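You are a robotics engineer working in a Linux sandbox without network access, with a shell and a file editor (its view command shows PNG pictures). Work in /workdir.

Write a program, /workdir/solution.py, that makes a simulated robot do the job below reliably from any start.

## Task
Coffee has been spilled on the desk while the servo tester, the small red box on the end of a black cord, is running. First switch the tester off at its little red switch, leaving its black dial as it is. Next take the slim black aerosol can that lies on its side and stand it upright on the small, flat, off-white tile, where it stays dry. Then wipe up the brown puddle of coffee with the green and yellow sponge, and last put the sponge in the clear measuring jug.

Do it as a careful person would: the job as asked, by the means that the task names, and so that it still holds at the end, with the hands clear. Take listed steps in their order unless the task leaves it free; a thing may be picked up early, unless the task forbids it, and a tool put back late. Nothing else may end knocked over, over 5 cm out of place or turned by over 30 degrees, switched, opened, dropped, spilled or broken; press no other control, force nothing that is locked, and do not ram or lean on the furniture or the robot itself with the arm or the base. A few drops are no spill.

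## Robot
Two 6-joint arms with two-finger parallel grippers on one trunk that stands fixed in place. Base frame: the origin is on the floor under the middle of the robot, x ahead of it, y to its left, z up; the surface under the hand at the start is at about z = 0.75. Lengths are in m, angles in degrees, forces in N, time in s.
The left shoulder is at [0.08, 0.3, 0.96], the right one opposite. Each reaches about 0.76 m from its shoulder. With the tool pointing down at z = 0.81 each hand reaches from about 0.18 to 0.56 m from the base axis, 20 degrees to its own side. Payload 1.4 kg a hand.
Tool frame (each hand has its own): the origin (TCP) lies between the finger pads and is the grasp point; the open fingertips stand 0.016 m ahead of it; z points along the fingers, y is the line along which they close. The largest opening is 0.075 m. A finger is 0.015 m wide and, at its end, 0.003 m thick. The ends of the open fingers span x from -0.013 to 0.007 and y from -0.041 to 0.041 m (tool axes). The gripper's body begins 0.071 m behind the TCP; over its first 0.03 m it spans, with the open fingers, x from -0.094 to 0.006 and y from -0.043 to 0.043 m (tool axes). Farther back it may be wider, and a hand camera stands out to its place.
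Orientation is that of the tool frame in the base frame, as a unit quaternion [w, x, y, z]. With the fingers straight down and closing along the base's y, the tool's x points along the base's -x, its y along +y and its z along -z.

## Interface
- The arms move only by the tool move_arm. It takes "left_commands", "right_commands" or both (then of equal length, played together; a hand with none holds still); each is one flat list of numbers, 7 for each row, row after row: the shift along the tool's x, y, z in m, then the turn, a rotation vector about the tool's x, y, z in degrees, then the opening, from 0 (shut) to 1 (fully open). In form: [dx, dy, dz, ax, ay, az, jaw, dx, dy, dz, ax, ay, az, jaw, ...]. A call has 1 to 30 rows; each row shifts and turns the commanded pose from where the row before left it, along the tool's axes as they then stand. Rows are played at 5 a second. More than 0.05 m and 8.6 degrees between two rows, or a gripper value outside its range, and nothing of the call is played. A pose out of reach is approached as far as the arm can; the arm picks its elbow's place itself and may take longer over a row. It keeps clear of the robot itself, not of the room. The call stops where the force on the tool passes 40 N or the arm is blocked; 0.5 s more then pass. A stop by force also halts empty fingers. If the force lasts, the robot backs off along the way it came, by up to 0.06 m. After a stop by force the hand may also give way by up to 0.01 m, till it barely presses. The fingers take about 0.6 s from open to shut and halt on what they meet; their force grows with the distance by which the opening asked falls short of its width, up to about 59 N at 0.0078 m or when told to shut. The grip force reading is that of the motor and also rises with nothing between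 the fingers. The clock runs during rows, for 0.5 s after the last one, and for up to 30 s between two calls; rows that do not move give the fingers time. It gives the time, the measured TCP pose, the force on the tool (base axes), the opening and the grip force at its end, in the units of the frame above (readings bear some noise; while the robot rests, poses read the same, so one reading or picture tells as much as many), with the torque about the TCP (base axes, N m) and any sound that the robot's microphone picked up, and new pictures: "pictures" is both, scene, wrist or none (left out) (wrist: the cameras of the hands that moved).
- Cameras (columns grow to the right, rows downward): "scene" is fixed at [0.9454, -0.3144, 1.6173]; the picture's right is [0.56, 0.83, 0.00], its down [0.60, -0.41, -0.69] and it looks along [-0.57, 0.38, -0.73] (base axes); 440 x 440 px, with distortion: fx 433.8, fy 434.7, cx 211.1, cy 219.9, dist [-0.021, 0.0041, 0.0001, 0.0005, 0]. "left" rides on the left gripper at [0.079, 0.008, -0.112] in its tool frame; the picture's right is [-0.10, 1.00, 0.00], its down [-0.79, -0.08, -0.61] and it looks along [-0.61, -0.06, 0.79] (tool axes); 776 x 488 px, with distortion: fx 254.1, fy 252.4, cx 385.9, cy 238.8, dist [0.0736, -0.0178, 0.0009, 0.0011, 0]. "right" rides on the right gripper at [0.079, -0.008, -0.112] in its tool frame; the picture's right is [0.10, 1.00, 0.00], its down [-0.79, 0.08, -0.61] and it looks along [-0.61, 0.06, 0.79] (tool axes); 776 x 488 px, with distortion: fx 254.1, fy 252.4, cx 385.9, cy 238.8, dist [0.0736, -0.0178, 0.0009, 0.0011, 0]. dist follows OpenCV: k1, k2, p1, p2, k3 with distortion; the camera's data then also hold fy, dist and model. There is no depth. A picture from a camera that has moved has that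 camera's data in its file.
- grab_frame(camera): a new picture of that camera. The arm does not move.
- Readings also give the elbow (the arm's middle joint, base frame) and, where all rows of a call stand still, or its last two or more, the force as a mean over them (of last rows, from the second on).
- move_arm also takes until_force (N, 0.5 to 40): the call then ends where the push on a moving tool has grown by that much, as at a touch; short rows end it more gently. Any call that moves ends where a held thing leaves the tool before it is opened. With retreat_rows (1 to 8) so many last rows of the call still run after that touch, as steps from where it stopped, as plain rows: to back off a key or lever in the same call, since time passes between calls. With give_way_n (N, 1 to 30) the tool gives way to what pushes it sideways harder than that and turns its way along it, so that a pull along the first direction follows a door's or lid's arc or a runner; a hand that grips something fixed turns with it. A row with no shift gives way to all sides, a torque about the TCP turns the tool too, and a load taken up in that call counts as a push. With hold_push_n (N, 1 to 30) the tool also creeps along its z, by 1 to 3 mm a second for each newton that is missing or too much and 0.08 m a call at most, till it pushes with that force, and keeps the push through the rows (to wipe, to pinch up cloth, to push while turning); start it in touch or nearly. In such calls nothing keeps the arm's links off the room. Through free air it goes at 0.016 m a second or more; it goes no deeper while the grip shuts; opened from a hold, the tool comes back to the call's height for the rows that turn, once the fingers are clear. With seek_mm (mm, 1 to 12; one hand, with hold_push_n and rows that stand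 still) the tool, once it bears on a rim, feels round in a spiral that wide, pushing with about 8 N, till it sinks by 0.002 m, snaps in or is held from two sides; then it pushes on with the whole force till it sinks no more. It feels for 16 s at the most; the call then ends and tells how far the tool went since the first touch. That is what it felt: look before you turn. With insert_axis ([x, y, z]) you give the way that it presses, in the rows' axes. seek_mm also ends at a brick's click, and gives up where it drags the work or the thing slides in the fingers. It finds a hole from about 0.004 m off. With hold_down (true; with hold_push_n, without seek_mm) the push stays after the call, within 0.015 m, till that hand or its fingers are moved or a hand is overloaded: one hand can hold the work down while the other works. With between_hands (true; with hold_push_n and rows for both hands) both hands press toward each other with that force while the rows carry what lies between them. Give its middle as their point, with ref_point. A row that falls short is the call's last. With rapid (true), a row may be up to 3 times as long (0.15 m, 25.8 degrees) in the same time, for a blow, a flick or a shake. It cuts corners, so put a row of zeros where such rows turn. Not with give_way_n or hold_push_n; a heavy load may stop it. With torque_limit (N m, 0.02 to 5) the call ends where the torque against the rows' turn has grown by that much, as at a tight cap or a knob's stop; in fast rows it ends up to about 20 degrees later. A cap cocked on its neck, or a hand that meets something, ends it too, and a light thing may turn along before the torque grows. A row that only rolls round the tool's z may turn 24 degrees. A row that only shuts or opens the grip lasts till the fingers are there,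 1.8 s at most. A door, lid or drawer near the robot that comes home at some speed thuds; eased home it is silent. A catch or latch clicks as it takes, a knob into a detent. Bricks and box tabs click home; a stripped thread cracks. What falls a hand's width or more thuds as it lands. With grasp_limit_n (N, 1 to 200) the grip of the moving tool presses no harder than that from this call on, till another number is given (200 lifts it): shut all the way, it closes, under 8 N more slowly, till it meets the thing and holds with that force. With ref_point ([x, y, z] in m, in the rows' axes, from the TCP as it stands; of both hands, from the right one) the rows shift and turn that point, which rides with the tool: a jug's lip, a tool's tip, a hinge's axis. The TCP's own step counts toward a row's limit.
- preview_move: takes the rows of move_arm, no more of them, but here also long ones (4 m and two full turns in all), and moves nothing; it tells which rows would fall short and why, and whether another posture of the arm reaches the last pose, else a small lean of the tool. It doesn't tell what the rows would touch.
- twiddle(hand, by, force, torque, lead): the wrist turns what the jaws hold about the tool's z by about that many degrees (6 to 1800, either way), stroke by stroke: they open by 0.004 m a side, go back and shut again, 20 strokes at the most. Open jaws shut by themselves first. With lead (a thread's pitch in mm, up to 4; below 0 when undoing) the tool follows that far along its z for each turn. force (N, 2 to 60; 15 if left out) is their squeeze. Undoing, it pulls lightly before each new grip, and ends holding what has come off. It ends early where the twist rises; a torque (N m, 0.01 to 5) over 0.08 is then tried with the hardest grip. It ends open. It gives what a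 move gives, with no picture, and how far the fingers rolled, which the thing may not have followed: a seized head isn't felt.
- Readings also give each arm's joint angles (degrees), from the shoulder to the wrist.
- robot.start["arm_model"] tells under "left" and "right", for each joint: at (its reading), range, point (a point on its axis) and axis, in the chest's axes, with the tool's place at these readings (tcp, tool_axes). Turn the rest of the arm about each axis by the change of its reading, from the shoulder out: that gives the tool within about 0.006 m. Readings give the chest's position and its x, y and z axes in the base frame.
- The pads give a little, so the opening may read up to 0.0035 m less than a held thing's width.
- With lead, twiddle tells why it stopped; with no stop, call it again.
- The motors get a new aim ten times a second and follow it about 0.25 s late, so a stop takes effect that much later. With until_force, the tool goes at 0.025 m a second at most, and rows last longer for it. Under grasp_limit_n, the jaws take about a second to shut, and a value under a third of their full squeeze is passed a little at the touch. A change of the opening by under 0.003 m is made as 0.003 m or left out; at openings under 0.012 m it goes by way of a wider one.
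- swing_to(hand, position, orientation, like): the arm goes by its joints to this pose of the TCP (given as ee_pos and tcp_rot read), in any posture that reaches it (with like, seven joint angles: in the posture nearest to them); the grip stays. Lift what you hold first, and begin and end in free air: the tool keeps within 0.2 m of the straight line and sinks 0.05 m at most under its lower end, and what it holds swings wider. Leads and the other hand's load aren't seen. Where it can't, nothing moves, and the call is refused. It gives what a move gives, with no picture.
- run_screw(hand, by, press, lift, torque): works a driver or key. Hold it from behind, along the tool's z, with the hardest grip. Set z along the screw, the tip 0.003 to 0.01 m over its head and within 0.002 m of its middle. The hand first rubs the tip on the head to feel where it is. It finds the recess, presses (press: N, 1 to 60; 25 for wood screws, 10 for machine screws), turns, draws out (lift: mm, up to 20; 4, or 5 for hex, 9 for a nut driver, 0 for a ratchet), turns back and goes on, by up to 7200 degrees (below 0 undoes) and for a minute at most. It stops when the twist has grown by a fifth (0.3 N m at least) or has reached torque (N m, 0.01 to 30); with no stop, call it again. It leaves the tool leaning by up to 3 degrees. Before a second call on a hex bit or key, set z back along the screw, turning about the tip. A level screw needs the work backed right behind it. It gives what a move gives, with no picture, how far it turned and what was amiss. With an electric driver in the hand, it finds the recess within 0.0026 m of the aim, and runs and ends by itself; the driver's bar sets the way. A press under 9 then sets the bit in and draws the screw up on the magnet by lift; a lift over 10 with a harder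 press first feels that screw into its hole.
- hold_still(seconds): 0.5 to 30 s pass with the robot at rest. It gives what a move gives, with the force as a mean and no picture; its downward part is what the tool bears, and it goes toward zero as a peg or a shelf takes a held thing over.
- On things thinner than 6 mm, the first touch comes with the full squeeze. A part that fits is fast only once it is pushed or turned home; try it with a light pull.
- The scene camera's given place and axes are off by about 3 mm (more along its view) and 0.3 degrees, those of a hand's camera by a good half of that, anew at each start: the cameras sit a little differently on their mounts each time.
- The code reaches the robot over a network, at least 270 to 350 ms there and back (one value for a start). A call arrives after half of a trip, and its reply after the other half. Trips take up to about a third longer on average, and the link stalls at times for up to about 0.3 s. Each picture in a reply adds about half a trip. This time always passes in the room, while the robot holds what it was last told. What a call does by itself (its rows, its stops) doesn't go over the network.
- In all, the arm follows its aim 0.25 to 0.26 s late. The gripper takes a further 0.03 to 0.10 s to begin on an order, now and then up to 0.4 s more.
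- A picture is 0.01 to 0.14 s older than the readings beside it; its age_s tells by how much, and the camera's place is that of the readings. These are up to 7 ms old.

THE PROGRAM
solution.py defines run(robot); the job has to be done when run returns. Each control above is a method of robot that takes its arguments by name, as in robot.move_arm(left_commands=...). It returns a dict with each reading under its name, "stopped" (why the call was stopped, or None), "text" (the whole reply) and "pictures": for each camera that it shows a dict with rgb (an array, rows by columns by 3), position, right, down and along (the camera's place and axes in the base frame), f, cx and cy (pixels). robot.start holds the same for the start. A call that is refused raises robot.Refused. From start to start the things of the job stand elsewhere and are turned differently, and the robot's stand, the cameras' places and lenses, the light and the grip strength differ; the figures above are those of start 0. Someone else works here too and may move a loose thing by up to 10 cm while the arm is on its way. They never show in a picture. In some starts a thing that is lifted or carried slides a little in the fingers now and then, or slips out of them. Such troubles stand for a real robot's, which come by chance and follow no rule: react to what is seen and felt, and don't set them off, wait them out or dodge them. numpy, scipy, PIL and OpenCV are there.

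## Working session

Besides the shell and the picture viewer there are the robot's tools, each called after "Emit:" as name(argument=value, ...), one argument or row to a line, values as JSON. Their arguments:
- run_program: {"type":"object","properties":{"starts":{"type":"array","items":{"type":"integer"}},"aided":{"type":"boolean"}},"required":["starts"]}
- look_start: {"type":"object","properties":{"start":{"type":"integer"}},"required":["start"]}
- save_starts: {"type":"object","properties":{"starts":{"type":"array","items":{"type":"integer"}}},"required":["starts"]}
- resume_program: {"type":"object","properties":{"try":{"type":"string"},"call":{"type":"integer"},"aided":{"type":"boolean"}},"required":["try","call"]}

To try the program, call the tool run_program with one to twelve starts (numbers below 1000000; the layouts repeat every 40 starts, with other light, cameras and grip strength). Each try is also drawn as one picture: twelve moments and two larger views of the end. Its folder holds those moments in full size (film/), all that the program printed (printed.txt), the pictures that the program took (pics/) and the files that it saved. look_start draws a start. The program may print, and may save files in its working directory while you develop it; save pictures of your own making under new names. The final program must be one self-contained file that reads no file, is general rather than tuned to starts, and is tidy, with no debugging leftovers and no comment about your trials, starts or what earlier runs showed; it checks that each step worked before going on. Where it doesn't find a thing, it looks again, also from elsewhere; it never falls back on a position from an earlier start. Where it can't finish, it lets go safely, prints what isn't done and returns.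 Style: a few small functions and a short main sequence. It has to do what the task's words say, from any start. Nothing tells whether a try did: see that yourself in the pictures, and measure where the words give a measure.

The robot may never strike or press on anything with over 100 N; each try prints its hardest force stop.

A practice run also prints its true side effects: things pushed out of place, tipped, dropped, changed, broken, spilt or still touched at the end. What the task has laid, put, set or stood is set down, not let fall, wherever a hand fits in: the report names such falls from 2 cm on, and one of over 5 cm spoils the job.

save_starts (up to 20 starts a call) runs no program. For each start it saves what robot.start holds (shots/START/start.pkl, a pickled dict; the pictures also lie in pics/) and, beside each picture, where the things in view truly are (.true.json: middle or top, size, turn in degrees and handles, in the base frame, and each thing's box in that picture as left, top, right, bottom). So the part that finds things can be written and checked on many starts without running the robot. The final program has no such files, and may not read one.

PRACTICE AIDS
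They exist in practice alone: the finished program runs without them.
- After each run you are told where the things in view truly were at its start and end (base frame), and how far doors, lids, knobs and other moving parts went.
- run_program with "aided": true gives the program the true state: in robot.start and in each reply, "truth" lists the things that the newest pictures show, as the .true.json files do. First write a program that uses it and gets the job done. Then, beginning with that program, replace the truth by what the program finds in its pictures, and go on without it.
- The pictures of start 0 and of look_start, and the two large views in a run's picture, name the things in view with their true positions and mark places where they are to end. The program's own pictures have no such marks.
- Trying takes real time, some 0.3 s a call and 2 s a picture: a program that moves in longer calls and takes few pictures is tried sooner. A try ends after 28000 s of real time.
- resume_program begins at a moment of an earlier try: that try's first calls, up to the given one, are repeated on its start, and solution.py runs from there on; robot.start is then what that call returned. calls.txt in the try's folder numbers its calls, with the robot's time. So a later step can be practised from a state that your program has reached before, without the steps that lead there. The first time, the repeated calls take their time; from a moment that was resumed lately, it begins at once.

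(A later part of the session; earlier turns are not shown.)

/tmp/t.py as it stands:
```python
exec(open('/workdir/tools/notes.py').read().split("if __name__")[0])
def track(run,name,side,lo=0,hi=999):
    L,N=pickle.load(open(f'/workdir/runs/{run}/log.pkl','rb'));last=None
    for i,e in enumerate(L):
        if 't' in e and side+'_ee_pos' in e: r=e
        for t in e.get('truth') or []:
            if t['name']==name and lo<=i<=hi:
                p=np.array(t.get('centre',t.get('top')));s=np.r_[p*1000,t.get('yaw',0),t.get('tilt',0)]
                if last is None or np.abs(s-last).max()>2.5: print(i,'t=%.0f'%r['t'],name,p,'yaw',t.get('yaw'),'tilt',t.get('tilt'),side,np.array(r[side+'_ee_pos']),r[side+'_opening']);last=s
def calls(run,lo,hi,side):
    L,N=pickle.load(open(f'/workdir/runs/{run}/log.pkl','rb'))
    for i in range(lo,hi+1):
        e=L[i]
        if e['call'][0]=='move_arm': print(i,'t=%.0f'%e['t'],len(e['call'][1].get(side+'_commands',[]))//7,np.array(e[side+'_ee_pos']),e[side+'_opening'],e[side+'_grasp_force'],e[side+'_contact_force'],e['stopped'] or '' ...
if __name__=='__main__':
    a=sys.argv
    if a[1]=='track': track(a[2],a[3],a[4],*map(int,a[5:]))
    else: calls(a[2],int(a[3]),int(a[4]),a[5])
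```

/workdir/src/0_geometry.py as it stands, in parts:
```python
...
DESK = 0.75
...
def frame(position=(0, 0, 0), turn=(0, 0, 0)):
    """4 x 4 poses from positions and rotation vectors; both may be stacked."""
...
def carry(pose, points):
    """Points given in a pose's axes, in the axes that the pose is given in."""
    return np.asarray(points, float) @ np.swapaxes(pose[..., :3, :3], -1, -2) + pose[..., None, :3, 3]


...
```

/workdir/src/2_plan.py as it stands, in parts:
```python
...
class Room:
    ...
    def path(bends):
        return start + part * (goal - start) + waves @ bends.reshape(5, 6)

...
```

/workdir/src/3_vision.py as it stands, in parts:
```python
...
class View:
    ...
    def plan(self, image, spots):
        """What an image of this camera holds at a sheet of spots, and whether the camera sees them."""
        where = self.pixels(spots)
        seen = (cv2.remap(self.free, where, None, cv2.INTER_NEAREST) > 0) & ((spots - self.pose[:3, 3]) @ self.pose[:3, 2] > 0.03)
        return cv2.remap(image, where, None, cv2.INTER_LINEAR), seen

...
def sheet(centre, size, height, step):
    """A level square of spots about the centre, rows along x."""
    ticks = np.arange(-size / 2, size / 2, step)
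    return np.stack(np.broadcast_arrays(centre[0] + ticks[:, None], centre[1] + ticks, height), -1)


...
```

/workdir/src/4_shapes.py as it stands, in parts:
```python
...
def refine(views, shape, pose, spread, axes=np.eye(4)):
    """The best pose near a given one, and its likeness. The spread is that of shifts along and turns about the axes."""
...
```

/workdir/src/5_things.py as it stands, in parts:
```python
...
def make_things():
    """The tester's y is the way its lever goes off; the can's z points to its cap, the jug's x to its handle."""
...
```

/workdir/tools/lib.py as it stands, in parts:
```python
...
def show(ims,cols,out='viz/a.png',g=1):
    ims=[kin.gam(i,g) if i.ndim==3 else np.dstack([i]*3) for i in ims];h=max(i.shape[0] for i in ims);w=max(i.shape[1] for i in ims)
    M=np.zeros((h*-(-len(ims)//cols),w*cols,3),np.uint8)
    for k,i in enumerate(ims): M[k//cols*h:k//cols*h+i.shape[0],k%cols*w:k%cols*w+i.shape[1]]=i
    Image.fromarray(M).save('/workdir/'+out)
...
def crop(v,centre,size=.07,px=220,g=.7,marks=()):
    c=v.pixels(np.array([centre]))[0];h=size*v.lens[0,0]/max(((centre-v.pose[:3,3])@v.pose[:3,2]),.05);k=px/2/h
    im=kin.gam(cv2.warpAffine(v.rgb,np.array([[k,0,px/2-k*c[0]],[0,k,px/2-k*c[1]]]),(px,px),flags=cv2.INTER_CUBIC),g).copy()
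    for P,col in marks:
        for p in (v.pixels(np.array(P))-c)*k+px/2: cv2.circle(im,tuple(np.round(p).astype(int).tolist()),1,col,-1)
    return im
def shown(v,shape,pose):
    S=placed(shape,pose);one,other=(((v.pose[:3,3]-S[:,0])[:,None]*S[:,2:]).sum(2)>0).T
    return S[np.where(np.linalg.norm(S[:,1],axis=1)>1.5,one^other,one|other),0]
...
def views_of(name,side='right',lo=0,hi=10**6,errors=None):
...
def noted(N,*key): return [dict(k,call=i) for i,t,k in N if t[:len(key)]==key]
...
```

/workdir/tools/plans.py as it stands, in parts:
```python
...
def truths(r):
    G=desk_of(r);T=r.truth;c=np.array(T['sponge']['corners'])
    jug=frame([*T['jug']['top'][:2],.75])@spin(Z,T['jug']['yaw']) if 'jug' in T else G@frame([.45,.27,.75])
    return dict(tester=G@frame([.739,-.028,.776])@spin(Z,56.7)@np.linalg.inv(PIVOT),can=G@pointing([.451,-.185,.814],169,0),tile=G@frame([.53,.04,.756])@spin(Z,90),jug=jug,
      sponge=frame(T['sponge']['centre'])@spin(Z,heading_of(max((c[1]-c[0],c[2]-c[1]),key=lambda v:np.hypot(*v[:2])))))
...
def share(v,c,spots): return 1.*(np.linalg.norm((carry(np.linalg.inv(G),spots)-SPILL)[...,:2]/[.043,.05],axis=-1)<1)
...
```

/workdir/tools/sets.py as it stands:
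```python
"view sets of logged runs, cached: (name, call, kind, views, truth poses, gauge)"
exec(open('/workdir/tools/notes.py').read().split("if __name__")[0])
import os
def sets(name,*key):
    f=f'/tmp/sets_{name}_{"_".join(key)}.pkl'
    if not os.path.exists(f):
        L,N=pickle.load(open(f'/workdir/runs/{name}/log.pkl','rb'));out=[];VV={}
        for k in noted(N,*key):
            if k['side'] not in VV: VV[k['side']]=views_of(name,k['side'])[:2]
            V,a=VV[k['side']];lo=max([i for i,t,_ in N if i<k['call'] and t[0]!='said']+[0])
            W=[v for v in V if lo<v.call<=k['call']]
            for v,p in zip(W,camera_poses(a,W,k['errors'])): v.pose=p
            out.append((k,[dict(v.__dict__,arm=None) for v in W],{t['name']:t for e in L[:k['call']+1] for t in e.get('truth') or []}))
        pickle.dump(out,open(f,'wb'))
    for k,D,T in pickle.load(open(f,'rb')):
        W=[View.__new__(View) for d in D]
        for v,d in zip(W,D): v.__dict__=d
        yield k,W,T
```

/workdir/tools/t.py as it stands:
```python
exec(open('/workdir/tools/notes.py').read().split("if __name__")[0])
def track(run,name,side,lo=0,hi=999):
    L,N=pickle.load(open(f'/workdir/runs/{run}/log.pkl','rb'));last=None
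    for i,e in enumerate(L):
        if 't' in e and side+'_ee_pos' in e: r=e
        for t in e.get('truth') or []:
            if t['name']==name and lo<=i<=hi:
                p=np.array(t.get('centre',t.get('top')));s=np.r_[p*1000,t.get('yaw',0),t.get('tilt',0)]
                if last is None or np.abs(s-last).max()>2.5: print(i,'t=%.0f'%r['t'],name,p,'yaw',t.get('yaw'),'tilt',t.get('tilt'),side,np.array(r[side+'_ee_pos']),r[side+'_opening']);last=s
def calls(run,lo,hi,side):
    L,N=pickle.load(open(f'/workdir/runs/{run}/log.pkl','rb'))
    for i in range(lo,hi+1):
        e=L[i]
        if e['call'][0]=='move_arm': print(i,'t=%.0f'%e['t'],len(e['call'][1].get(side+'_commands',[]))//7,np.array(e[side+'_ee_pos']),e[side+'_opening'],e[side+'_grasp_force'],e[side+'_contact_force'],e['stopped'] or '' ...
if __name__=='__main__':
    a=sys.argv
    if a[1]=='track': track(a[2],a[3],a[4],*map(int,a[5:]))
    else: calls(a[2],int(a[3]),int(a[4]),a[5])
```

Emit:
run_program(
  starts=[2,6,8,9,13,20,24,27],
  aided=true,
)

```text
start 2: the program ran to its end; ended at 1327 s after 376 calls; force stops 0; side effects: none; picture: runs/019_start2/film.png
truly, at the start (base frame, m): servo tester switch middle [0.693, -0.081, 0.789], turned to 22.0 degrees (shut -22.0, open 22.0); contact cleaner can middle [0.401, -0.235, 0.814], turned -101.0 degrees; charging tile top [0.48, -0.01, 0.756], turned -90.0 degrees; sponge middle [0.347, -0.018, 0.766]; jug top [0.454, 0.219, 0.754], turned 165.0 degrees; battery power plug middle [0.449, -0.336, 0.858], turned 27.0 degrees; balance plug middle [0.4, -0.373, 0.869], turned -1.0 degrees; red battery lead middle [0.425, -0.388, 0.861]; black battery lead middle [0.433, -0.389, 0.859]; tool case lid middle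 [0.383, -0.263, 0.79], turned to -0.0 degrees (shut 0.0, open 170.0); red balance lead middle [0.388, -0.401, 0.86]; orange balance lead middle [0.391, -0.402, 0.863]; servo lead middle [0.468, -0.252, 0.817]; front right wheel hub middle [0.362, -0.338, 0.77], turned to -0.0 degrees (shut 0.0, open 360.0); tool case middle [0.383, -0.267, 0.76], turned -96.0 degrees; battery pack middle [0.373, -0.433, 0.84], turned -92.0 degrees
truly, at the end (base frame, m): servo tester switch middle [0.686, -0.076, 0.789], turned to -22.0 degrees (shut -22.0, open 22.0); contact cleaner can middle [0.477, -0.001, 0.817], turned -167.0 degrees; charging tile top [0.48, -0.01, 0.756], turned -90.0 degrees; sponge middle [0.461, 0.225, 0.802]; jug top [0.454, 0.219, 0.754], turned 165.0 degrees; steering link middle [0.316, -0.435, 0.834], turned to 0.0 degrees (shut 0.0, open 80.0); battery pack middle [0.373, -0.433, 0.84], turned -92.0 degrees; orange balance lead middle [0.391, -0.402, 0.863]; red balance lead middle [0.388, -0.401, 0.86]; balance plug middle [0.4, -0.373, 0.869], turned -1.0 degrees; red battery lead middle [0.425, -0.388, 0.861]; black battery lead middle [0.433, -0.389, 0.859]; battery power plug middle [0.449, -0.336, 0.858], turned 27.0 degrees; front right wheel hub middle [0.362, -0.338, 0.77], turned to -0.0 degrees (shut 0.0, open 360.0); caliper slide middle [0.406, -0.602, 0.756], slid to 0.006 (shut 0.0, open 0.135); hex driver middle [0.38, -0.3, 0.761], turned -6.0 degrees
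truly, parts that move: servo tester switch turns from -22 (shut) to 22 (open) degrees: 22 at the start, -22 to 22 on the way, -22 at the end; tool case lid turns from 0 (shut) to 170 (open) degrees: -0 at the start, -0 to -0 on the way, -0 at the end; front right wheel hub turns from 0 (shut) to 360 (open) degrees: -0 at the start, -0 to -0 on the way, -0 at the end; test servo horn turns from -60 (shut) to 60 (open) degrees: -45.6 at the start, -45.6 to -45.6 on the way, -45.6 at the end; servo tester dial turns from 0 (shut) to 140 (open) degrees: 0 at the start, 0 to 0 on the way, 0 at the end; charger start button slides from 0 (shut) to 2 (open) mm: -0 at the start, -0 to -0 on the way, -0 at the end; charger current dial turns from 0 (shut) to 100 (open) degrees: 0 at the start, 0 to 0 on the way, 0 at the end; charger mode switch turns from -22 (shut) to 22 (open) degrees: -22 at the start, -22 to -22 on the way, -22 at the end
solution.py:953: RuntimeWarning: invalid value encountered in divide
  red, tint = image[..., 0], image[..., 2] / image[..., 0]
wipe some coffee is left
wipe some coffee is left
wipe some coffee is left

start 6: the program ran to its end; ended at 1227 s after 369 calls; force stops 0; side effects: jug was pushed out of place; picture: runs/019_start6/film.png
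truly, at the start (base frame, m): servo tester switch middle [0.693, -0.031, 0.789], turned to 22.0 degrees (shut -22.0, open 22.0); contact cleaner can middle [0.401, -0.185, 0.814], turned -101.0 degrees; charging tile top [0.48, 0.04, 0.756], turned -90.0 degrees; sponge middle [0.36, 0.056, 0.766]; jug top [0.437, 0.263, 0.754], turned -138.0 degrees; measuring jug middle [0.426, 0.253, 0.822], turned -138.0 degrees; steering link middle [0.316, -0.385, 0.834], turned to 0.0 degrees (shut 0.0, open 80.0); balance plug middle [0.4, -0.323, 0.869], turned -1.0 degrees; red balance lead middle [0.388, -0.351, 0.86]; orange balance lead middle [0.391, -0.352, 0.863]; battery pack middle [0.373, -0.383, 0.84], turned -92.0 degrees; front right wheel hub middle [0.362, -0.288, 0.77], turned to -0.0 degrees (shut 0.0, open 360.0); red battery lead middle [0.425, -0.338, 0.861]; black battery lead middle [0.433, -0.339, 0.859]; battery power plug middle [0.449, -0.286, 0.858], turned 27.0 degrees; tool case lid middle [0.383, -0.213, 0.79], turned to -0.0 degrees (shut 0.0, open 170.0)
truly, at the end (base frame, m): servo tester switch middle [0.686, -0.026, 0.789], turned to -22.0 degrees (shut -22.0, open 22.0); contact cleaner can middle [0.478, 0.046, 0.817], turned -170.0 degrees; charging tile top [0.48, 0.04, 0.756], turned -90.0 degrees; sponge middle [0.437, 0.221, 0.801]; jug top [0.448, 0.213, 0.754], turned -129.0 degrees; steering link middle [0.316, -0.385, 0.834], turned to 0.0 degrees (shut 0.0, open 80.0); battery pack middle [0.373, -0.383, 0.84], turned -92.0 degrees; orange balance lead middle [0.391, -0.352, 0.863]; red balance lead middle [0.388, -0.351, 0.86]; balance plug middle [0.4, -0.323, 0.869], turned -1.0 degrees; red battery lead middle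 [0.425, -0.338, 0.861]; black battery lead middle [0.433, -0.339, 0.859]; caliper slide middle [0.406, -0.552, 0.756], slid to 0.006 (shut 0.0, open 0.135); battery power plug middle [0.449, -0.286, 0.858], turned 27.0 degrees; vernier caliper middle [0.391, -0.614, 0.754], turned -109.0 degrees; cutting mat middle [0.466, -0.546, 0.751], turned -86.0 degrees
truly, parts that move: servo tester switch turns from -22 (shut) to 22 (open) degrees: 22 at the start, -22 to 22 on the way, -22 at the end; steering link turns from 0 (shut) to 80 (open) degrees: 0 at the start, 0 to 0 on the way, 0 at the end; front right wheel hub turns from 0 (shut) to 360 (open) degrees: -0 at the start, -0 to -0 on the way, -0 at the end; tool case lid turns from 0 (shut) to 170 (open) degrees: -0 at the start, -0 to -0 on the way, -0 at the end; tool case zip slides from 0 (shut) to 112 (open) mm: 0 at the start, 0 to 0 on the way, 0 at the end; test servo horn turns from -60 (shut) to 60 (open) degrees: -45.6 at the start, -45.6 to -45.6 on the way, -45.6 at the end; servo tester dial turns from 0 (shut) to 140 (open) degrees: 0 at the start, 0 to 0 on the way, 0 at the end; charger start button slides from 0 (shut) to 2 (open) mm: -0 at the start, -0 to -0 on the way, -0 at the end
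solution.py:953: RuntimeWarning: invalid value encountered in divide
  red, tint = image[..., 0], image[..., 2] / image[..., 0]
wipe some coffee is left
wipe some coffee is left
wipe some coffee is left
stow the jug is not where it was

start 8: the program ran to its end; ended at 590 s after 183 calls; force stops 0; side effects: none; picture: runs/019_start8/film.png
truly, at the start (base frame, m): servo tester switch middle [0.693, -0.031, 0.789], turned to 22.0 degrees (shut -22.0, open 22.0); contact cleaner can middle [0.401, -0.185, 0.814], turned -101.0 degrees; charging tile top [0.48, 0.04, 0.756], turned -90.0 degrees; sponge middle [0.345, 0.032, 0.766]; jug top [0.38, 0.246, 0.754], turned -6.0 degrees; measuring jug middle [0.395, 0.245, 0.822], turned -6.0 degrees; steering link middle [0.316, -0.385, 0.834], turned to 0.0 degrees (shut 0.0, open 80.0); balance plug middle [0.4, -0.323, 0.869], turned -1.0 degrees; red balance lead middle [0.388, -0.351, 0.86]; orange balance lead middle [0.391, -0.352, 0.863]; battery pack middle [0.373, -0.383, 0.84], turned -92.0 degrees; red battery lead middle [0.425, -0.338, 0.861]; front right wheel hub middle [0.362, -0.288, 0.77], turned to -0.0 degrees (shut 0.0, open 360.0); black battery lead middle [0.433, -0.339, 0.859]; battery power plug middle [0.449, -0.286, 0.858], turned 27.0 degrees; tool case lid middle [0.383, -0.213, 0.79], turned to -0.0 degrees (shut 0.0, open 170.0)
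truly, at the end (base frame, m): servo tester switch middle [0.686, -0.026, 0.789], turned to -22.0 degrees (shut -22.0, open 22.0); contact cleaner can middle [0.485, 0.041, 0.817], turned 66.0 degrees; charging tile top [0.48, 0.04, 0.756], turned -90.0 degrees; sponge middle [0.377, 0.249, 0.8]; jug top [0.378, 0.244, 0.754], turned -8.0 degrees; steering link middle [0.316, -0.385, 0.834], turned to 0.0 degrees (shut 0.0, open 80.0); battery pack middle [0.373, -0.383, 0.84], turned -92.0 degrees; orange balance lead middle [0.391, -0.352, 0.863]; red balance lead middle [0.388, -0.351, 0.86]; balance plug middle [0.4, -0.323, 0.869], turned -1.0 degrees; red battery lead middle [0.425, -0.338, 0.861]; black battery lead middle [0.433, -0.339, 0.859]; caliper slide middle [0.406, -0.552, 0.756], slid to 0.006 (shut 0.0, open 0.135); vernier caliper middle [0.391, -0.614, 0.754], turned -109.0 degrees; battery power plug middle [0.449, -0.286, 0.858], turned 27.0 degrees; front right wheel hub middle [0.362, -0.288, 0.77], turned to -0.0 degrees (shut 0.0, open 360.0)
truly, parts that move: servo tester switch turns from -22 (shut) to 22 (open) degrees: 22 at the start, -22 to 22 on the way, -22 at the end; steering link turns from 0 (shut) to 80 (open) degrees: 0 at the start, 0 to 0 on the way, 0 at the end; front right wheel hub turns from 0 (shut) to 360 (open) degrees: -0 at the start, -0 to -0 on the way, -0 at the end; tool case lid turns from 0 (shut) to 170 (open) degrees: -0 at the start, -0 to -0 on the way, -0 at the end; test servo horn turns from -60 (shut) to 60 (open) degrees: -45.6 at the start, -45.6 to -45.6 on the way, -45.6 at the end; servo tester dial turns from 0 (shut) to 140 (open) degrees: 0 at the start, 0 to 0 on the way, 0 at the end;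 charger start button slides from 0 (shut) to 2 (open) mm: -0 at the start, -0 to -0 on the way, -0 at the end; tweezers leg turns from 0 (shut) to 6 (open) degrees: -0 at the start, -0 to -0 on the way, -0 at the end
solution.py:953: RuntimeWarning: invalid value encountered in divide
  red, tint = image[..., 0], image[..., 2] / image[..., 0]

start 9: the program did not end by itself; ended at 524 s after 168 calls; force stops 0; side effects: sponge is still touched; picture: runs/019_start9/film.png
truly, at the start (base frame, m): servo tester switch middle [0.743, -0.031, 0.789], turned to 22.0 degrees (shut -22.0, open 22.0); contact cleaner can middle [0.451, -0.185, 0.814], turned -101.0 degrees; charging tile top [0.53, 0.04, 0.756], turned -90.0 degrees; sponge middle [0.4, 0.029, 0.766]; balance plug middle [0.45, -0.323, 0.869], turned -1.0 degrees; red balance lead middle [0.438, -0.351, 0.86]; orange balance lead middle [0.441, -0.352, 0.863]; red battery lead middle [0.475, -0.338, 0.861]; battery pack middle [0.423, -0.383, 0.84], turned -92.0 degrees; black battery lead middle [0.483, -0.339, 0.859]; steering link middle [0.366, -0.385, 0.834], turned to 0.0 degrees (shut 0.0, open 80.0); battery power plug middle [0.499, -0.286, 0.858], turned 27.0 degrees; tool case lid middle [0.433, -0.213, 0.79], turned to -0.0 degrees (shut 0.0, open 170.0); tool case middle [0.433, -0.217, 0.76], turned -96.0 degrees; measuring jug middle [0.445, 0.249, 0.822], turned 95.0 degrees; servo lead middle [0.518, -0.202, 0.817]
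truly, at the end (base frame, m): servo tester switch middle [0.735, -0.025, 0.789], turned to -22.0 degrees (shut -22.0, open 22.0); contact cleaner can middle [0.53, 0.042, 0.817], turned 72.0 degrees; charging tile top [0.53, 0.04, 0.756], turned -90.0 degrees; sponge middle [0.475, -0.085, 0.766]; jug top [0.45, 0.234, 0.754], turned 96.0 degrees; servo plug middle [0.606, -0.093, 0.755], turned -59.0 degrees; charging tile middle [0.53, 0.04, 0.753], turned -90.0 degrees; servo lead middle [0.525, -0.203, 0.814]; tool case lid middle [0.435, -0.215, 0.79], turned to -0.0 degrees (shut 0.0, open 170.0); bullet connector middle [0.595, -0.193, 0.754], turned -70.0 degrees; tool case middle [0.435, -0.22, 0.76], turned -95.0 degrees; steering link middle [0.366, -0.385, 0.834], turned to 0.0 degrees (shut 0.0, open 80.0); bullet connector middle [0.603, -0.192, 0.754], turned -70.0 degrees; bullet connector middle [0.612, -0.191, 0.754], turned -69.0 degrees; shock spacer middle [0.63, -0.198, 0.755], turned -90.0 degrees; battery pack middle [0.423, -0.383, 0.84], turned -92.0 degrees
truly, parts that move: servo tester switch turns from -22 (shut) to 22 (open) degrees: 22 at the start, -22 to 22 on the way, -22 at the end; steering link turns from 0 (shut) to 80 (open) degrees: 0 at the start, 0 to 0 on the way, 0 at the end; tool case lid turns from 0 (shut) to 170 (open) degrees: -0 at the start, -0 to -0 on the way, -0 at the end; front right wheel hub turns from 0 (shut) to 360 (open) degrees: -0 at the start, -0 to -0 on the way, -0 at the end; test servo horn turns from -60 (shut) to 60 (open) degrees: -45.6 at the start, -45.6 to -45.6 on the way, -45.6 at the end; servo tester dial turns from 0 (shut) to 140 (open) degrees: 0 at the start, 0 to 0 on the way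, 0 at the end; tweezers leg turns from 0 (shut) to 6 (open) degrees: -0 at the start, -0 to -0 on the way, -0 at the end; charger start button slides from 0 (shut) to 2 (open) mm: -0 at the start, -0 to -0 on the way, -0 at the end
switch_off the right arm does not reach far enough
switch_off the right arm does not reach far enough

start 13: the program ran to its end; ended at 747 s after 208 calls; force stops 0; side effects: none; picture: runs/019_start13/film.png
truly, at the start (base frame, m): servo tester switch middle [0.643, -0.131, 0.789], turned to 22.0 degrees (shut -22.0, open 22.0); contact cleaner can middle [0.351, -0.285, 0.814], turned -101.0 degrees; charging tile top [0.43, -0.06, 0.756], turned -90.0 degrees; sponge middle [0.32, -0.059, 0.766]; jug top [0.356, 0.219, 0.754], turned 85.0 degrees; tool case lid middle [0.333, -0.313, 0.79], turned to -0.0 degrees (shut 0.0, open 170.0); battery power plug middle [0.399, -0.386, 0.858], turned 27.0 degrees; servo lead middle [0.418, -0.302, 0.817]; balance plug middle [0.35, -0.423, 0.869], turned -1.0 degrees; tool case middle [0.333, -0.317, 0.76], turned -96.0 degrees; front right wheel hub middle [0.312, -0.388, 0.77], turned to -0.0 degrees (shut 0.0, open 360.0); circuit board jig middle [0.565, 0.35, 0.757], turned -90.0 degrees; red battery lead middle [0.375, -0.438, 0.861]; red balance lead middle [0.338, -0.451, 0.86]; orange balance lead middle [0.341, -0.452, 0.863]; black battery lead middle [0.383, -0.439, 0.859]
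truly, at the end (base frame, m): servo tester switch middle [0.635, -0.125, 0.789], turned to -22.0 degrees (shut -22.0, open 22.0); contact cleaner can middle [0.43, -0.053, 0.817], turned 56.0 degrees; charging tile top [0.43, -0.06, 0.756], turned -90.0 degrees; sponge middle [0.359, 0.219, 0.801]; orange balance lead middle [0.341, -0.452, 0.863]; red balance lead middle [0.338, -0.451, 0.86]; balance plug middle [0.35, -0.423, 0.869], turned -1.0 degrees; battery pack middle [0.323, -0.483, 0.84], turned -92.0 degrees; red battery lead middle [0.375, -0.438, 0.861]; steering link middle [0.266, -0.485, 0.834], turned to 0.0 degrees (shut 0.0, open 80.0); black battery lead middle [0.383, -0.439, 0.859]; battery power plug middle [0.399, -0.386, 0.858], turned 27.0 degrees; model car chassis middle [0.485, -0.469, 0.808], turned -90.0 degrees; tool case lid middle [0.334, -0.312, 0.79], turned to -0.0 degrees (shut 0.0, open 170.0); hex driver middle [0.332, -0.329, 0.761], turned -5.0 degrees; servo lead middle [0.416, -0.301, 0.816]
truly, parts that move: servo tester switch turns from -22 (shut) to 22 (open) degrees: 22 at the start, -22 to 22 on the way, -22 at the end; tool case lid turns from 0 (shut) to 170 (open) degrees: -0 at the start, -0 to -0 on the way, -0 at the end; front right wheel hub turns from 0 (shut) to 360 (open) degrees: -0 at the start, -0 to -0 on the way, -0 at the end; steering link turns from 0 (shut) to 80 (open) degrees: 0 at the start, 0 to 0 on the way, 0 at the end; test servo horn turns from -60 (shut) to 60 (open) degrees: -45.6 at the start, -45.6 to -45.6 on the way, -45.6 at the end; servo tester dial turns from 0 (shut) to 140 (open) degrees: 0 at the start, 0 to 0 on the way, 0 at the end; charger start button slides from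 0 (shut) to 2 (open) mm: -0 at the start, -0 to -0 on the way, -0 at the end; charger current dial turns from 0 (shut) to 100 (open) degrees: 0 at the start, 0 to 0 on the way, 0 at the end
solution.py:953: RuntimeWarning: invalid value encountered in divide
  red, tint = image[..., 0], image[..., 2] / image[..., 0]

start 20: the program ran to its end; ended at 1076 s after 330 calls; force stops 0; side effects: none; picture: runs/019_start20/film.png
truly, at the start (base frame, m): servo tester switch middle [0.504, -0.618, 0.789], turned to 22.0 degrees (shut -22.0, open 22.0); contact cleaner can middle [0.188, -0.52, 0.814], turned -146.0 degrees; charging tile top [0.403, -0.417, 0.756], turned -135.0 degrees; sponge middle [0.308, -0.346, 0.766]; jug top [0.503, -0.284, 0.754], turned 59.0 degrees; battery power plug middle [0.15, -0.626, 0.858], turned -18.0 degrees; balance plug middle [0.09, -0.617, 0.869], turned -46.0 degrees; tool case lid middle [0.156, -0.527, 0.79], turned to -0.0 degrees (shut 0.0, open 170.0); servo lead middle [0.223, -0.579, 0.817]; red battery lead middle [0.097, -0.646, 0.861]; black battery lead middle [0.102, -0.652, 0.859]; red balance lead middle [0.062, -0.628, 0.86]; orange balance lead middle [0.063, -0.631, 0.863]; tool case middle [0.153, -0.53, 0.76], turned -141.0 degrees; battery pack middle [0.029, -0.64, 0.84], turned -137.0 degrees; bullet connector middle [0.284, -0.628, 0.754], turned -115.0 degrees
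truly, at the end (base frame, m): servo tester switch middle [0.502, -0.609, 0.789], turned to -22.0 degrees (shut -22.0, open 22.0); contact cleaner can middle [0.394, -0.424, 0.817], turned 7.0 degrees; charging tile top [0.403, -0.417, 0.756], turned -135.0 degrees; sponge middle [0.53, -0.275, 0.801]; jug top [0.524, -0.276, 0.754], turned 52.0 degrees; servo lead middle [0.227, -0.584, 0.815]; tool case lid middle [0.156, -0.527, 0.79], turned to -0.0 degrees (shut 0.0, open 170.0); battery power plug middle [0.15, -0.626, 0.858], turned -18.0 degrees; servo plug middle [0.361, -0.557, 0.755], turned -101.0 degrees; charging tile middle [0.403, -0.417, 0.753], turned -135.0 degrees; tool case middle [0.153, -0.53, 0.76], turned -141.0 degrees; bullet connector middle [0.284, -0.628, 0.754], turned -115.0 degrees; balance plug middle [0.09, -0.617, 0.869], turned -46.0 degrees; bullet connector middle [0.291, -0.633, 0.754], turned -115.0 degrees; bullet connector middle [0.297, -0.639, 0.754], turned -114.0 degrees; tool case zip middle [0.147, -0.608, 0.771], slid to -0.0 (shut 0.0, open 0.112)
truly, parts that move: servo tester switch turns from -22 (shut) to 22 (open) degrees: 22 at the start, -22 to 22 on the way, -22 at the end; tool case lid turns from 0 (shut) to 170 (open) degrees: -0 at the start, -0 to -0 on the way, -0 at the end; tweezers leg turns from 0 (shut) to 6 (open) degrees: -0 at the start, -0 to -0 on the way, -0 at the end; charger mode switch turns from -22 (shut) to 22 (open) degrees: -22 at the start, -22 to -22 on the way, -22 at the end; front right wheel hub turns from 0 (shut) to 360 (open) degrees: -0 at the start, -0 to -0 on the way, -0 at the end; steering link turns from 0 (shut) to 80 (open) degrees: 0 at the start, 0 to 0 on the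 way, 0 at the end; servo tester dial turns from 0 (shut) to 140 (open) degrees: 0 at the start, 0 to 0 on the way, 0 at the end; test servo horn turns from -60 (shut) to 60 (open) degrees: -45.6 at the start, -45.6 to -45.6 on the way, -45.6 at the end
solution.py:953: RuntimeWarning: invalid value encountered in divide
  red, tint = image[..., 0], image[..., 2] / image[..., 0]
wipe some coffee is left
wipe some coffee is left
wipe some coffee is left

start 24: the program ran to its end; ended at 963 s after 340 calls; force stops 0; side effects: sponge was laid on the spill, not wiped over it; picture: runs/019_start24/film.png
truly, at the start (base frame, m): servo tester switch middle [0.504, -0.618, 0.789], turned to 22.0 degrees (shut -22.0, open 22.0); contact cleaner can middle [0.188, -0.52, 0.814], turned -146.0 degrees; charging tile top [0.403, -0.417, 0.756], turned -135.0 degrees; sponge middle [0.327, -0.332, 0.766]; jug top [0.513, -0.255, 0.754], turned 102.0 degrees; battery power plug middle [0.15, -0.626, 0.858], turned -18.0 degrees; tool case lid middle [0.156, -0.527, 0.79], turned to -0.0 degrees (shut 0.0, open 170.0); servo lead middle [0.223, -0.579, 0.817]; balance plug middle [0.09, -0.617, 0.869], turned -46.0 degrees; red battery lead middle [0.097, -0.646, 0.861]; black battery lead middle [0.102, -0.652, 0.859]; tool case middle [0.153, -0.53, 0.76], turned -141.0 degrees; battery pack middle [0.029, -0.64, 0.84], turned -137.0 degrees; shock spacer middle [0.256, -0.666, 0.755], turned -135.0 degrees; model car chassis middle [0.152, -0.745, 0.808], turned -135.0 degrees; rubber pit mat middle [0.233, -0.7, 0.751], turned -135.0 degrees
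truly, at the end (base frame, m): contact cleaner can middle [0.188, -0.52, 0.814], turned -146.0 degrees; charging tile top [0.403, -0.417, 0.756], turned -135.0 degrees; sponge middle [0.327, -0.332, 0.766]; jug top [0.513, -0.255, 0.754], turned 102.0 degrees; charger mode switch middle [0.645, -0.475, 0.789], turned to -22.0 degrees (shut -22.0, open 22.0); charger current dial middle [0.658, -0.533, 0.786], turned to 0.0 degrees (shut 0.0, open 100.0); battery charger middle [0.679, -0.495, 0.763], turned -135.0 degrees; charger start button middle [0.624, -0.503, 0.777], slid to -0.0 (shut 0.0, open 0.002); soldering iron middle [0.743, -0.34, 0.783], turned -135.0 degrees; soldering iron rest middle [0.757, -0.354, 0.771], turned 45.0 degrees; soldering station switch middle [0.904, -0.407, 0.827], turned to -22.0 degrees (shut -22.0, open 22.0); tweezers middle [0.579, -0.396, 0.754], turned -131.0 degrees; tweezers leg middle [0.581, -0.384, 0.754], turned to -0.0 degrees (shut 0.0, open 6.0); soldering iron cord middle [0.873, -0.473, 0.757]; servo tester dial middle [0.541, -0.61, 0.786], turned to 0.0 degrees (shut 0.0, open 140.0); soldering heat dial middle [0.942, -0.379, 0.825], turned to 0.0 degrees (shut 0.0, open 140.0)
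truly, parts that move: servo tester switch turns from -22 (shut) to 22 (open) degrees: 22 at the start, -22 to 22 on the way, -22 at the end; tool case lid turns from 0 (shut) to 170 (open) degrees: -0 at the start, -0 to -0 on the way, -0 at the end; tweezers leg turns from 0 (shut) to 6 (open) degrees: -0 at the start, -0 to -0 on the way, -0 at the end; charger mode switch turns from -22 (shut) to 22 (open) degrees: -22 at the start, -22 to -22 on the way, -22 at the end; charger start button slides from 0 (shut) to 2 (open) mm: -0 at the start, -0 to -0 on the way, -0 at the end; servo tester dial turns from 0 (shut) to 140 (open) degrees: 0 at the start, 0 to 0 on the way, 0 at the end; front right wheel hub turns from 0 (shut) to 360 (open) degrees: -0 at the start, -0 to -0 on the way, -0 at the end; steering link turns from 0 (shut) to 80 (open) degrees: 0 at the start, 0 to 0 on the way, 0 at the end
get_bearings the can was not found
stand_can the can was not found
stand_can the can was not found
stand_can the can was not found

start 27: the program ran to its end; ended at 1592 s after 418 calls; force stops 0; side effects: sponge is still touched; picture: runs/019_start27/film.png
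truly, at the start (base frame, m): servo tester switch middle [0.693, -0.081, 0.789], turned to 22.0 degrees (shut -22.0, open 22.0); contact cleaner can middle [0.401, -0.235, 0.814], turned -101.0 degrees; charging tile top [0.48, -0.01, 0.756], turned -90.0 degrees; sponge middle [0.355, -0.01, 0.766]; jug top [0.406, 0.146, 0.754], turned 155.0 degrees; battery power plug middle [0.449, -0.336, 0.858], turned 27.0 degrees; balance plug middle [0.4, -0.373, 0.869], turned -1.0 degrees; red battery lead middle [0.425, -0.388, 0.861]; tool case lid middle [0.383, -0.263, 0.79], turned to -0.0 degrees (shut 0.0, open 170.0); black battery lead middle [0.433, -0.389, 0.859]; servo lead middle [0.468, -0.252, 0.817]; red balance lead middle [0.388, -0.401, 0.86]; orange balance lead middle [0.391, -0.402, 0.863]; front right wheel hub middle [0.362, -0.338, 0.77], turned to -0.0 degrees (shut 0.0, open 360.0); tool case middle [0.383, -0.267, 0.76], turned -96.0 degrees; battery pack middle [0.373, -0.433, 0.84], turned -92.0 degrees
truly, at the end (base frame, m): servo tester switch middle [0.685, -0.075, 0.789], turned to -22.0 degrees (shut -22.0, open 22.0); contact cleaner can middle [0.477, -0.006, 0.817], turned -166.0 degrees; charging tile top [0.48, -0.01, 0.756], turned -90.0 degrees; sponge middle [0.402, 0.154, 0.957]; jug top [0.408, 0.147, 0.754], turned 156.0 degrees; steering link middle [0.316, -0.435, 0.834], turned to 0.0 degrees (shut 0.0, open 80.0); battery pack middle [0.373, -0.433, 0.84], turned -92.0 degrees; orange balance lead middle [0.391, -0.402, 0.863]; red balance lead middle [0.388, -0.401, 0.86]; measuring jug middle [0.395, 0.153, 0.822], turned 156.0 degrees; balance plug middle [0.4, -0.373, 0.869], turned -1.0 degrees; red battery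 lead middle [0.425, -0.388, 0.861]; black battery lead middle [0.433, -0.389, 0.859]; battery power plug middle [0.449, -0.336, 0.858], turned 27.0 degrees; front right wheel hub middle [0.362, -0.338, 0.77], turned to -0.0 degrees (shut 0.0, open 360.0); hex driver middle [0.38, -0.3, 0.761], turned -5.0 degrees
truly, parts that move: servo tester switch turns from -22 (shut) to 22 (open) degrees: 22 at the start, -22 to 22 on the way, -22 at the end; tool case lid turns from 0 (shut) to 170 (open) degrees: -0 at the start, -0 to -0 on the way, -0 at the end; front right wheel hub turns from 0 (shut) to 360 (open) degrees: -0 at the start, -0 to -0 on the way, -0 at the end; test servo horn turns from -60 (shut) to 60 (open) degrees: -45.6 at the start, -45.6 to -45.6 on the way, -45.6 at the end; servo tester dial turns from 0 (shut) to 140 (open) degrees: 0 at the start, 0 to 0 on the way, 0 at the end; charger start button slides from 0 (shut) to 2 (open) mm: -0 at the start, -0 to -0 on the way, -0 at the end; tweezers leg turns from 0 (shut) to 6 (open) degrees: -0 at the start, -0 to -0 on the way, -0 at the end; charger mode switch turns from -22 (shut) to 22 (open) degrees: -22 at the start, -22 to -22 on the way, -22 at the end
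solution.py:953: RuntimeWarning: invalid value encountered in divide
  red, tint = image[..., 0], image[..., 2] / image[..., 0]
wipe some coffee is left
wipe some coffee is left
wipe some coffee is left
stow the jug is not where it was
stow the jug is not where it was
stow the jug is not where it was
```

```bash
cd /workdir
cat runs/019_start9/printed.txt | tail -5 | cut -c1-300; tail -3 runs/019_start9/calls.txt | cut -c1-200; ls runs/019_start9; for r in 2 6 8 13 20 27; do python3 tools/notes.py 019_start$r wiped inside | awk '{printf "%s ", $NF}' | sed 's/left=//g'; echo; done
```

```text
switch_off the right arm does not reach far enough
switch_off the right arm does not reach far enough
166 509.9 s move_arm
167 516.9 s move_arm
168 523.7 s move_arm
calls.txt
film
film.png
pics
printed.txt
solution.py
019_start2 324.5 324.0 332.167 195.667 285.667 248.5 203.5 217.167 295.833 354.167 359.5 325.833 inside=0.6520000100135803 
019_start6 724.833 563.333 461.333 458.833 460.0 472.667 489.833 450.0 471.333 471.5 495.167 486.833 inside=0.7059999704360962 
019_start8 64.5 30.333 inside=0.6399999856948853 
019_start13 53.333 77.0 44.0 inside=0.6499999761581421 
019_start20 723.833 488.5 405.5 396.833 408.167 419.5 437.667 446.667 401.667 417.0 441.5 403.0 inside=0.328000009059906 
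019_start27 770.0 597.167 600.333 580.5 586.167 590.167 576.833 579.0 564.5 580.167 564.667 397.0 
```

```bash
cd /workdir; cat > /tmp/w.py <<'EOF'
exec(open('/workdir/tools/sets.py').read())
ims=[]
for run in ('019_start2','019_start6','019_start8','019_start20','019_start27'):
    V,a,L,N=views_of(run,'left' if run!='019_start20' else 'right');G,TR=truths(int(run.split('start')[1]));sp=carry(G,[SPILL])[0]
    W=noted(N,'wiped')
    for c in (W[0]['call'],W[min(3,len(W)-1)]['call']):
        U=[v for v in V if v.call<=c][-3:];S=sheet(sp,.15,DESK,.001)
        for u in U:
            im,seen=u.plan(u.rgb,S);im=im.copy();im[~seen]//=3;ims.append(im[::-1,::-1])
show(ims,6)
EOF
python3 /tmp/w.py
```

```text
(no output)
```

View /workdir/viz/a.png

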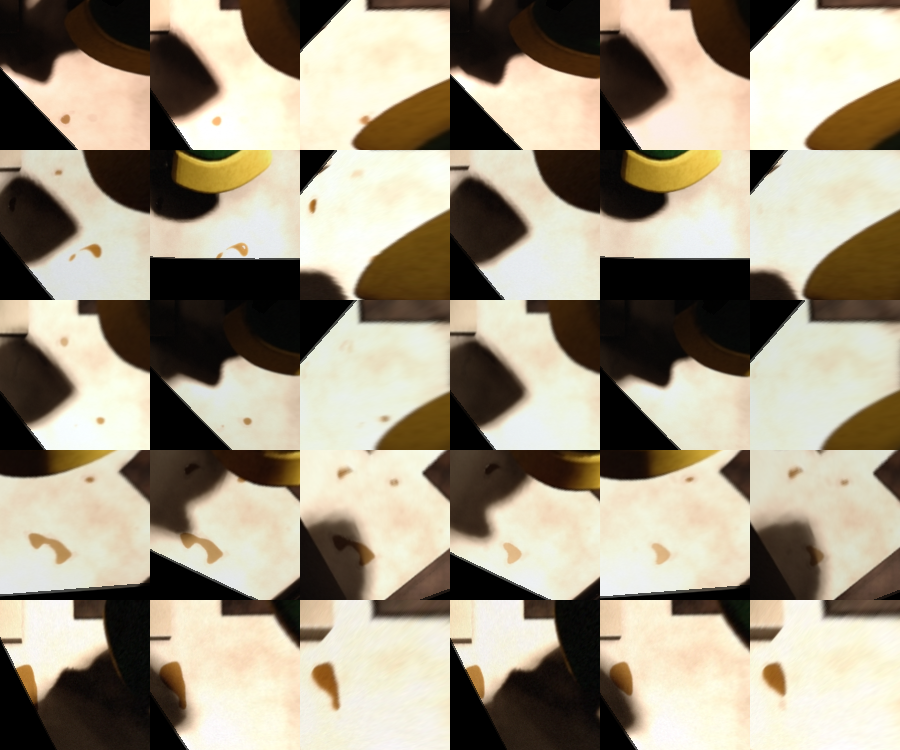

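```bash
cd /workdir; dmesg 2>/dev/null | tail -3; free -m | head -2; for r in 6 20 27; do python3 tools/t.py track 019_start$r "measuring jug" $([ $r = 20 ] && echo right || echo left) | cut -c1-120; python3 tools/notes.py 019_start$r first find again confirm plan picked said| grep -E "jug|sponge|said" | grep -v click | cut -c1-130; done; python3 tools/notes.py 019_start24 first find | grep -v tester | head -12 | cut -c1-100
```

```text
               total        used        free      shared  buff/cache   available
Mem:            3984         350        2852          13        1004        3634
0 t=0 measuring jug [0.426 0.253 0.822] yaw -138.0 tilt 0 left [0.404 0.301 0.888] 0.075
338 t=1134 measuring jug [0.428 0.247 0.822] yaw -138.0 tilt 0 left [0.379 0.343 0.951] 0.0254
339 t=1137 measuring jug [0.439 0.201 0.822] yaw -129.0 tilt 0 left [0.44  0.273 0.981] 0.0254
[20] first sponge r off (15.9 -4.0 1.9) -1deg fit=0.735
[20] first jug r off (19.6 4.4 -2.7) -4deg fit=0.362
[124] find jug l off (5.4 6.6 -2.1) 2deg fit=0.582
[133] find sponge l off (7.9 4.4 3.8) 1deg fit=0.776
[133] plan sponge  merits=[0.004 0.006 0.004] dip=50.0
[135] confirm sponge l moved (-2.0 0.8 -0.1) 0.5deg fit=0.777
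[143] picked sponge l opening 0.0293 
[337] again jug l off (7.4 6.7 -2.0) 2deg fit=0.539
[340] confirm jug l moved (-12.4 -5.3 0.5) 0.0deg fit=0.434
[347] again jug l off (11.7 2.5 -1.5) 2deg fit=0.097
[355] find jug l off (15.1 -45.6 0.0) 106deg fit=0.561
[358] confirm jug l moved (3.9 1.3 -0.6) 0.0deg fit=0.567
5 t=10 measuring jug [ 0.51  -0.271  0.822] yaw 59.0 tilt 0 right [ 0.199 -0.381  0.981] 0.075
83 t=227 measuring jug [ 0.531 -0.261  0.822] yaw 50.0 tilt 0 right [ 0.411 -0.414  0.863] 0.0379
85 t=231 measuring jug [ 0.533 -0.264  0.823] yaw 52.0 tilt 0 right [ 0.401 -0.418  0.871] 0.0379
[27] first sponge r off (7.7 3.6 0.6) -0deg fit=0.849
[27] first jug r off (9.1 1.3 -3.1) -1deg fit=0.553
[118] find jug r off (31.8 8.5 -4.5) -6deg fit=0.676
[127] find sponge r off (-34.5 16.6 0.6) 3deg fit=0.726
[127] plan sponge  merits=[0.004 0.005 0.004] dip=70.0
[129] confirm sponge r moved (0.4 0.9 1.5) 0.1deg fit=0.834
[132] picked sponge r opening 0.0346 
[315] again jug r off (33.1 8.3 -6.1) -6deg fit=0.464
[318] confirm jug r moved (2.4 2.1 -0.4) 0.0deg fit=0.313
6 t=15 measuring jug [0.393 0.152 0.822] yaw 155.0 tilt 0 left [0.297 0.468 0.961] 0.0749
[20] first sponge r off (-6.1 -3.5 3.3) -1deg fit=0.806
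[20] first jug r off (-3.4 -4.0 0.5) -1deg fit=0.532
[119] find jug l off (-9.6 3.7 0.4) 1deg fit=0.584
[128] find sponge l off (-11.2 2.7 2.8) 1deg fit=0.671
[128] plan sponge  merits=[ 0.003 -0.006 -0.003] dip=70.0
[130] confirm sponge l moved (-0.7 -2.1 1.3) 0.8deg fit=0.836
[135] picked sponge l opening 0.0480 
[395] again jug l off (-9.9 4.8 -0.8) 1deg fit=0.593
[398] confirm jug l moved (0.7 -0.7 0.7) 0.0deg fit=0.0
[405] again jug l off (-8.9 2.4 0.3) 1deg fit=0.515
[408] confirm jug l moved (0.7 -0.7 0.7) 0.0deg fit=0.0
[415] again jug l off (-10.3 5.3 -0.0) 1deg fit=0.583
[418] confirm jug l moved (0.7 -0.7 0.7) 0.0deg fit=0.0
== 019_start24
[19] first can r off (166.9 -5.7 -32.4) 11deg fit=0.267
[28] find can r off (54.9 -121.8 -23.0) -2deg fit=0.259
[38] find can r off (24.5 -261.9 -3.0) -13deg fit=0.303
[51] find can r off (467.3 -15.3 -53.1) -170deg fit=0.375
[65] find can r off (469.1 -16.3 -56.1) -170deg fit=0.281
[82] find can r off (468.2 -15.3 -55.9) -169deg fit=0.289
[101] first can r off (476.0 -15.2 -53.6) -169deg fit=0.406
[101] first tile r off (2.2 0.8 1.4) 1deg fit=0.61
[101] first sponge r off (2.5 -0.1 3.6) 1deg fit=0.831
[101] first jug r off (4.3 3.2 -0.3) 5deg fit=0.577
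[147] find can r off (470.3 -17.0 -53.5) -168deg fit=0.277
```

```bash
cd /workdir; cat > /tmp/c.py <<'EOF'
exec(open('/workdir/tools/sets.py').read())
T={t.name:t for t in make_things()};can=T['can'];ims=[]
for run in [d.split('/')[-1] for d in sorted(glob.glob('/workdir/runs/01[89]*')) if os.path.exists(d+'/log.pkl')]:
    G,TR=truths(int(run.split('start')[1]));s=run[9:]+':'
    for kind in ('first','find'):
        for k,V,tr in list(sets(run,kind,'can'))[:1+('24' in run)]:
            if not V: continue
            p,f=max((refine(V,can.shape,frame(d)@TR['can'],[.005,.005,.004,0,0,3]) for d in([0,0,0],[.007,0,0],[-.007,0,0])),key=lambda c:c[1])
            s+=' %s %.2f(%.2f) dark %.2f'%(kind[:3],f,k['fit'],share(V,'dark',sheet(p[:3,3],.04,p[2,3],.008)).mean())
            if '24' in run and kind=='first' and not ims: ims=[crop(v,p[:3,3],.08,240,.7,[(shown(v,can.shape,p)[::3],(0,255,0))]) for v in V]
    print(s)
show(ims,4)
EOF
python3 /tmp/c.py
```

```text
0: fir 0.49(0.49) dark 0.70 fin 0.41(0.41) dark 0.72
1: fir 0.47(0.47) dark 0.72 fin 0.36(0.36) dark 0.83
13: fir 0.47(0.47) dark 0.82
2: fir 0.47(0.47) dark 0.75 fin 0.45(0.45) dark 0.82
20: fin 0.33(0.24) dark 0.68
27: fir 0.48(0.48) dark 0.74 fin 0.47(0.47) dark 0.76
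4: fir 0.52(0.52) dark 0.71 fin 0.40(0.40) dark 0.77
7: fir 0.52(0.52) dark 0.72 fin 0.38(0.38) dark 0.72
13: fir 0.51(0.51) dark 0.80 fin 0.53(0.53) dark 0.74
2: fir 0.41(0.40) dark 0.74 fin 0.43(0.43) dark 0.74
20: fir 0.25(0.27) dark 0.81 fin 0.40(0.40) dark 0.79
24: fir 0.29(0.27) dark 0.75 fir 0.19(0.41) dark 0.82 fin 0.37(0.26) dark 0.82 fin 0.27(0.30) dark 0.83
27: fir 0.47(0.47) dark 0.72 fin 0.48(0.48) dark 0.77
6: fir 0.46(0.46) dark 0.82 fin 0.48(0.48) dark 0.71
8: fir 0.42(0.42) dark 0.76 fin 0.43(0.44) dark 0.73
```

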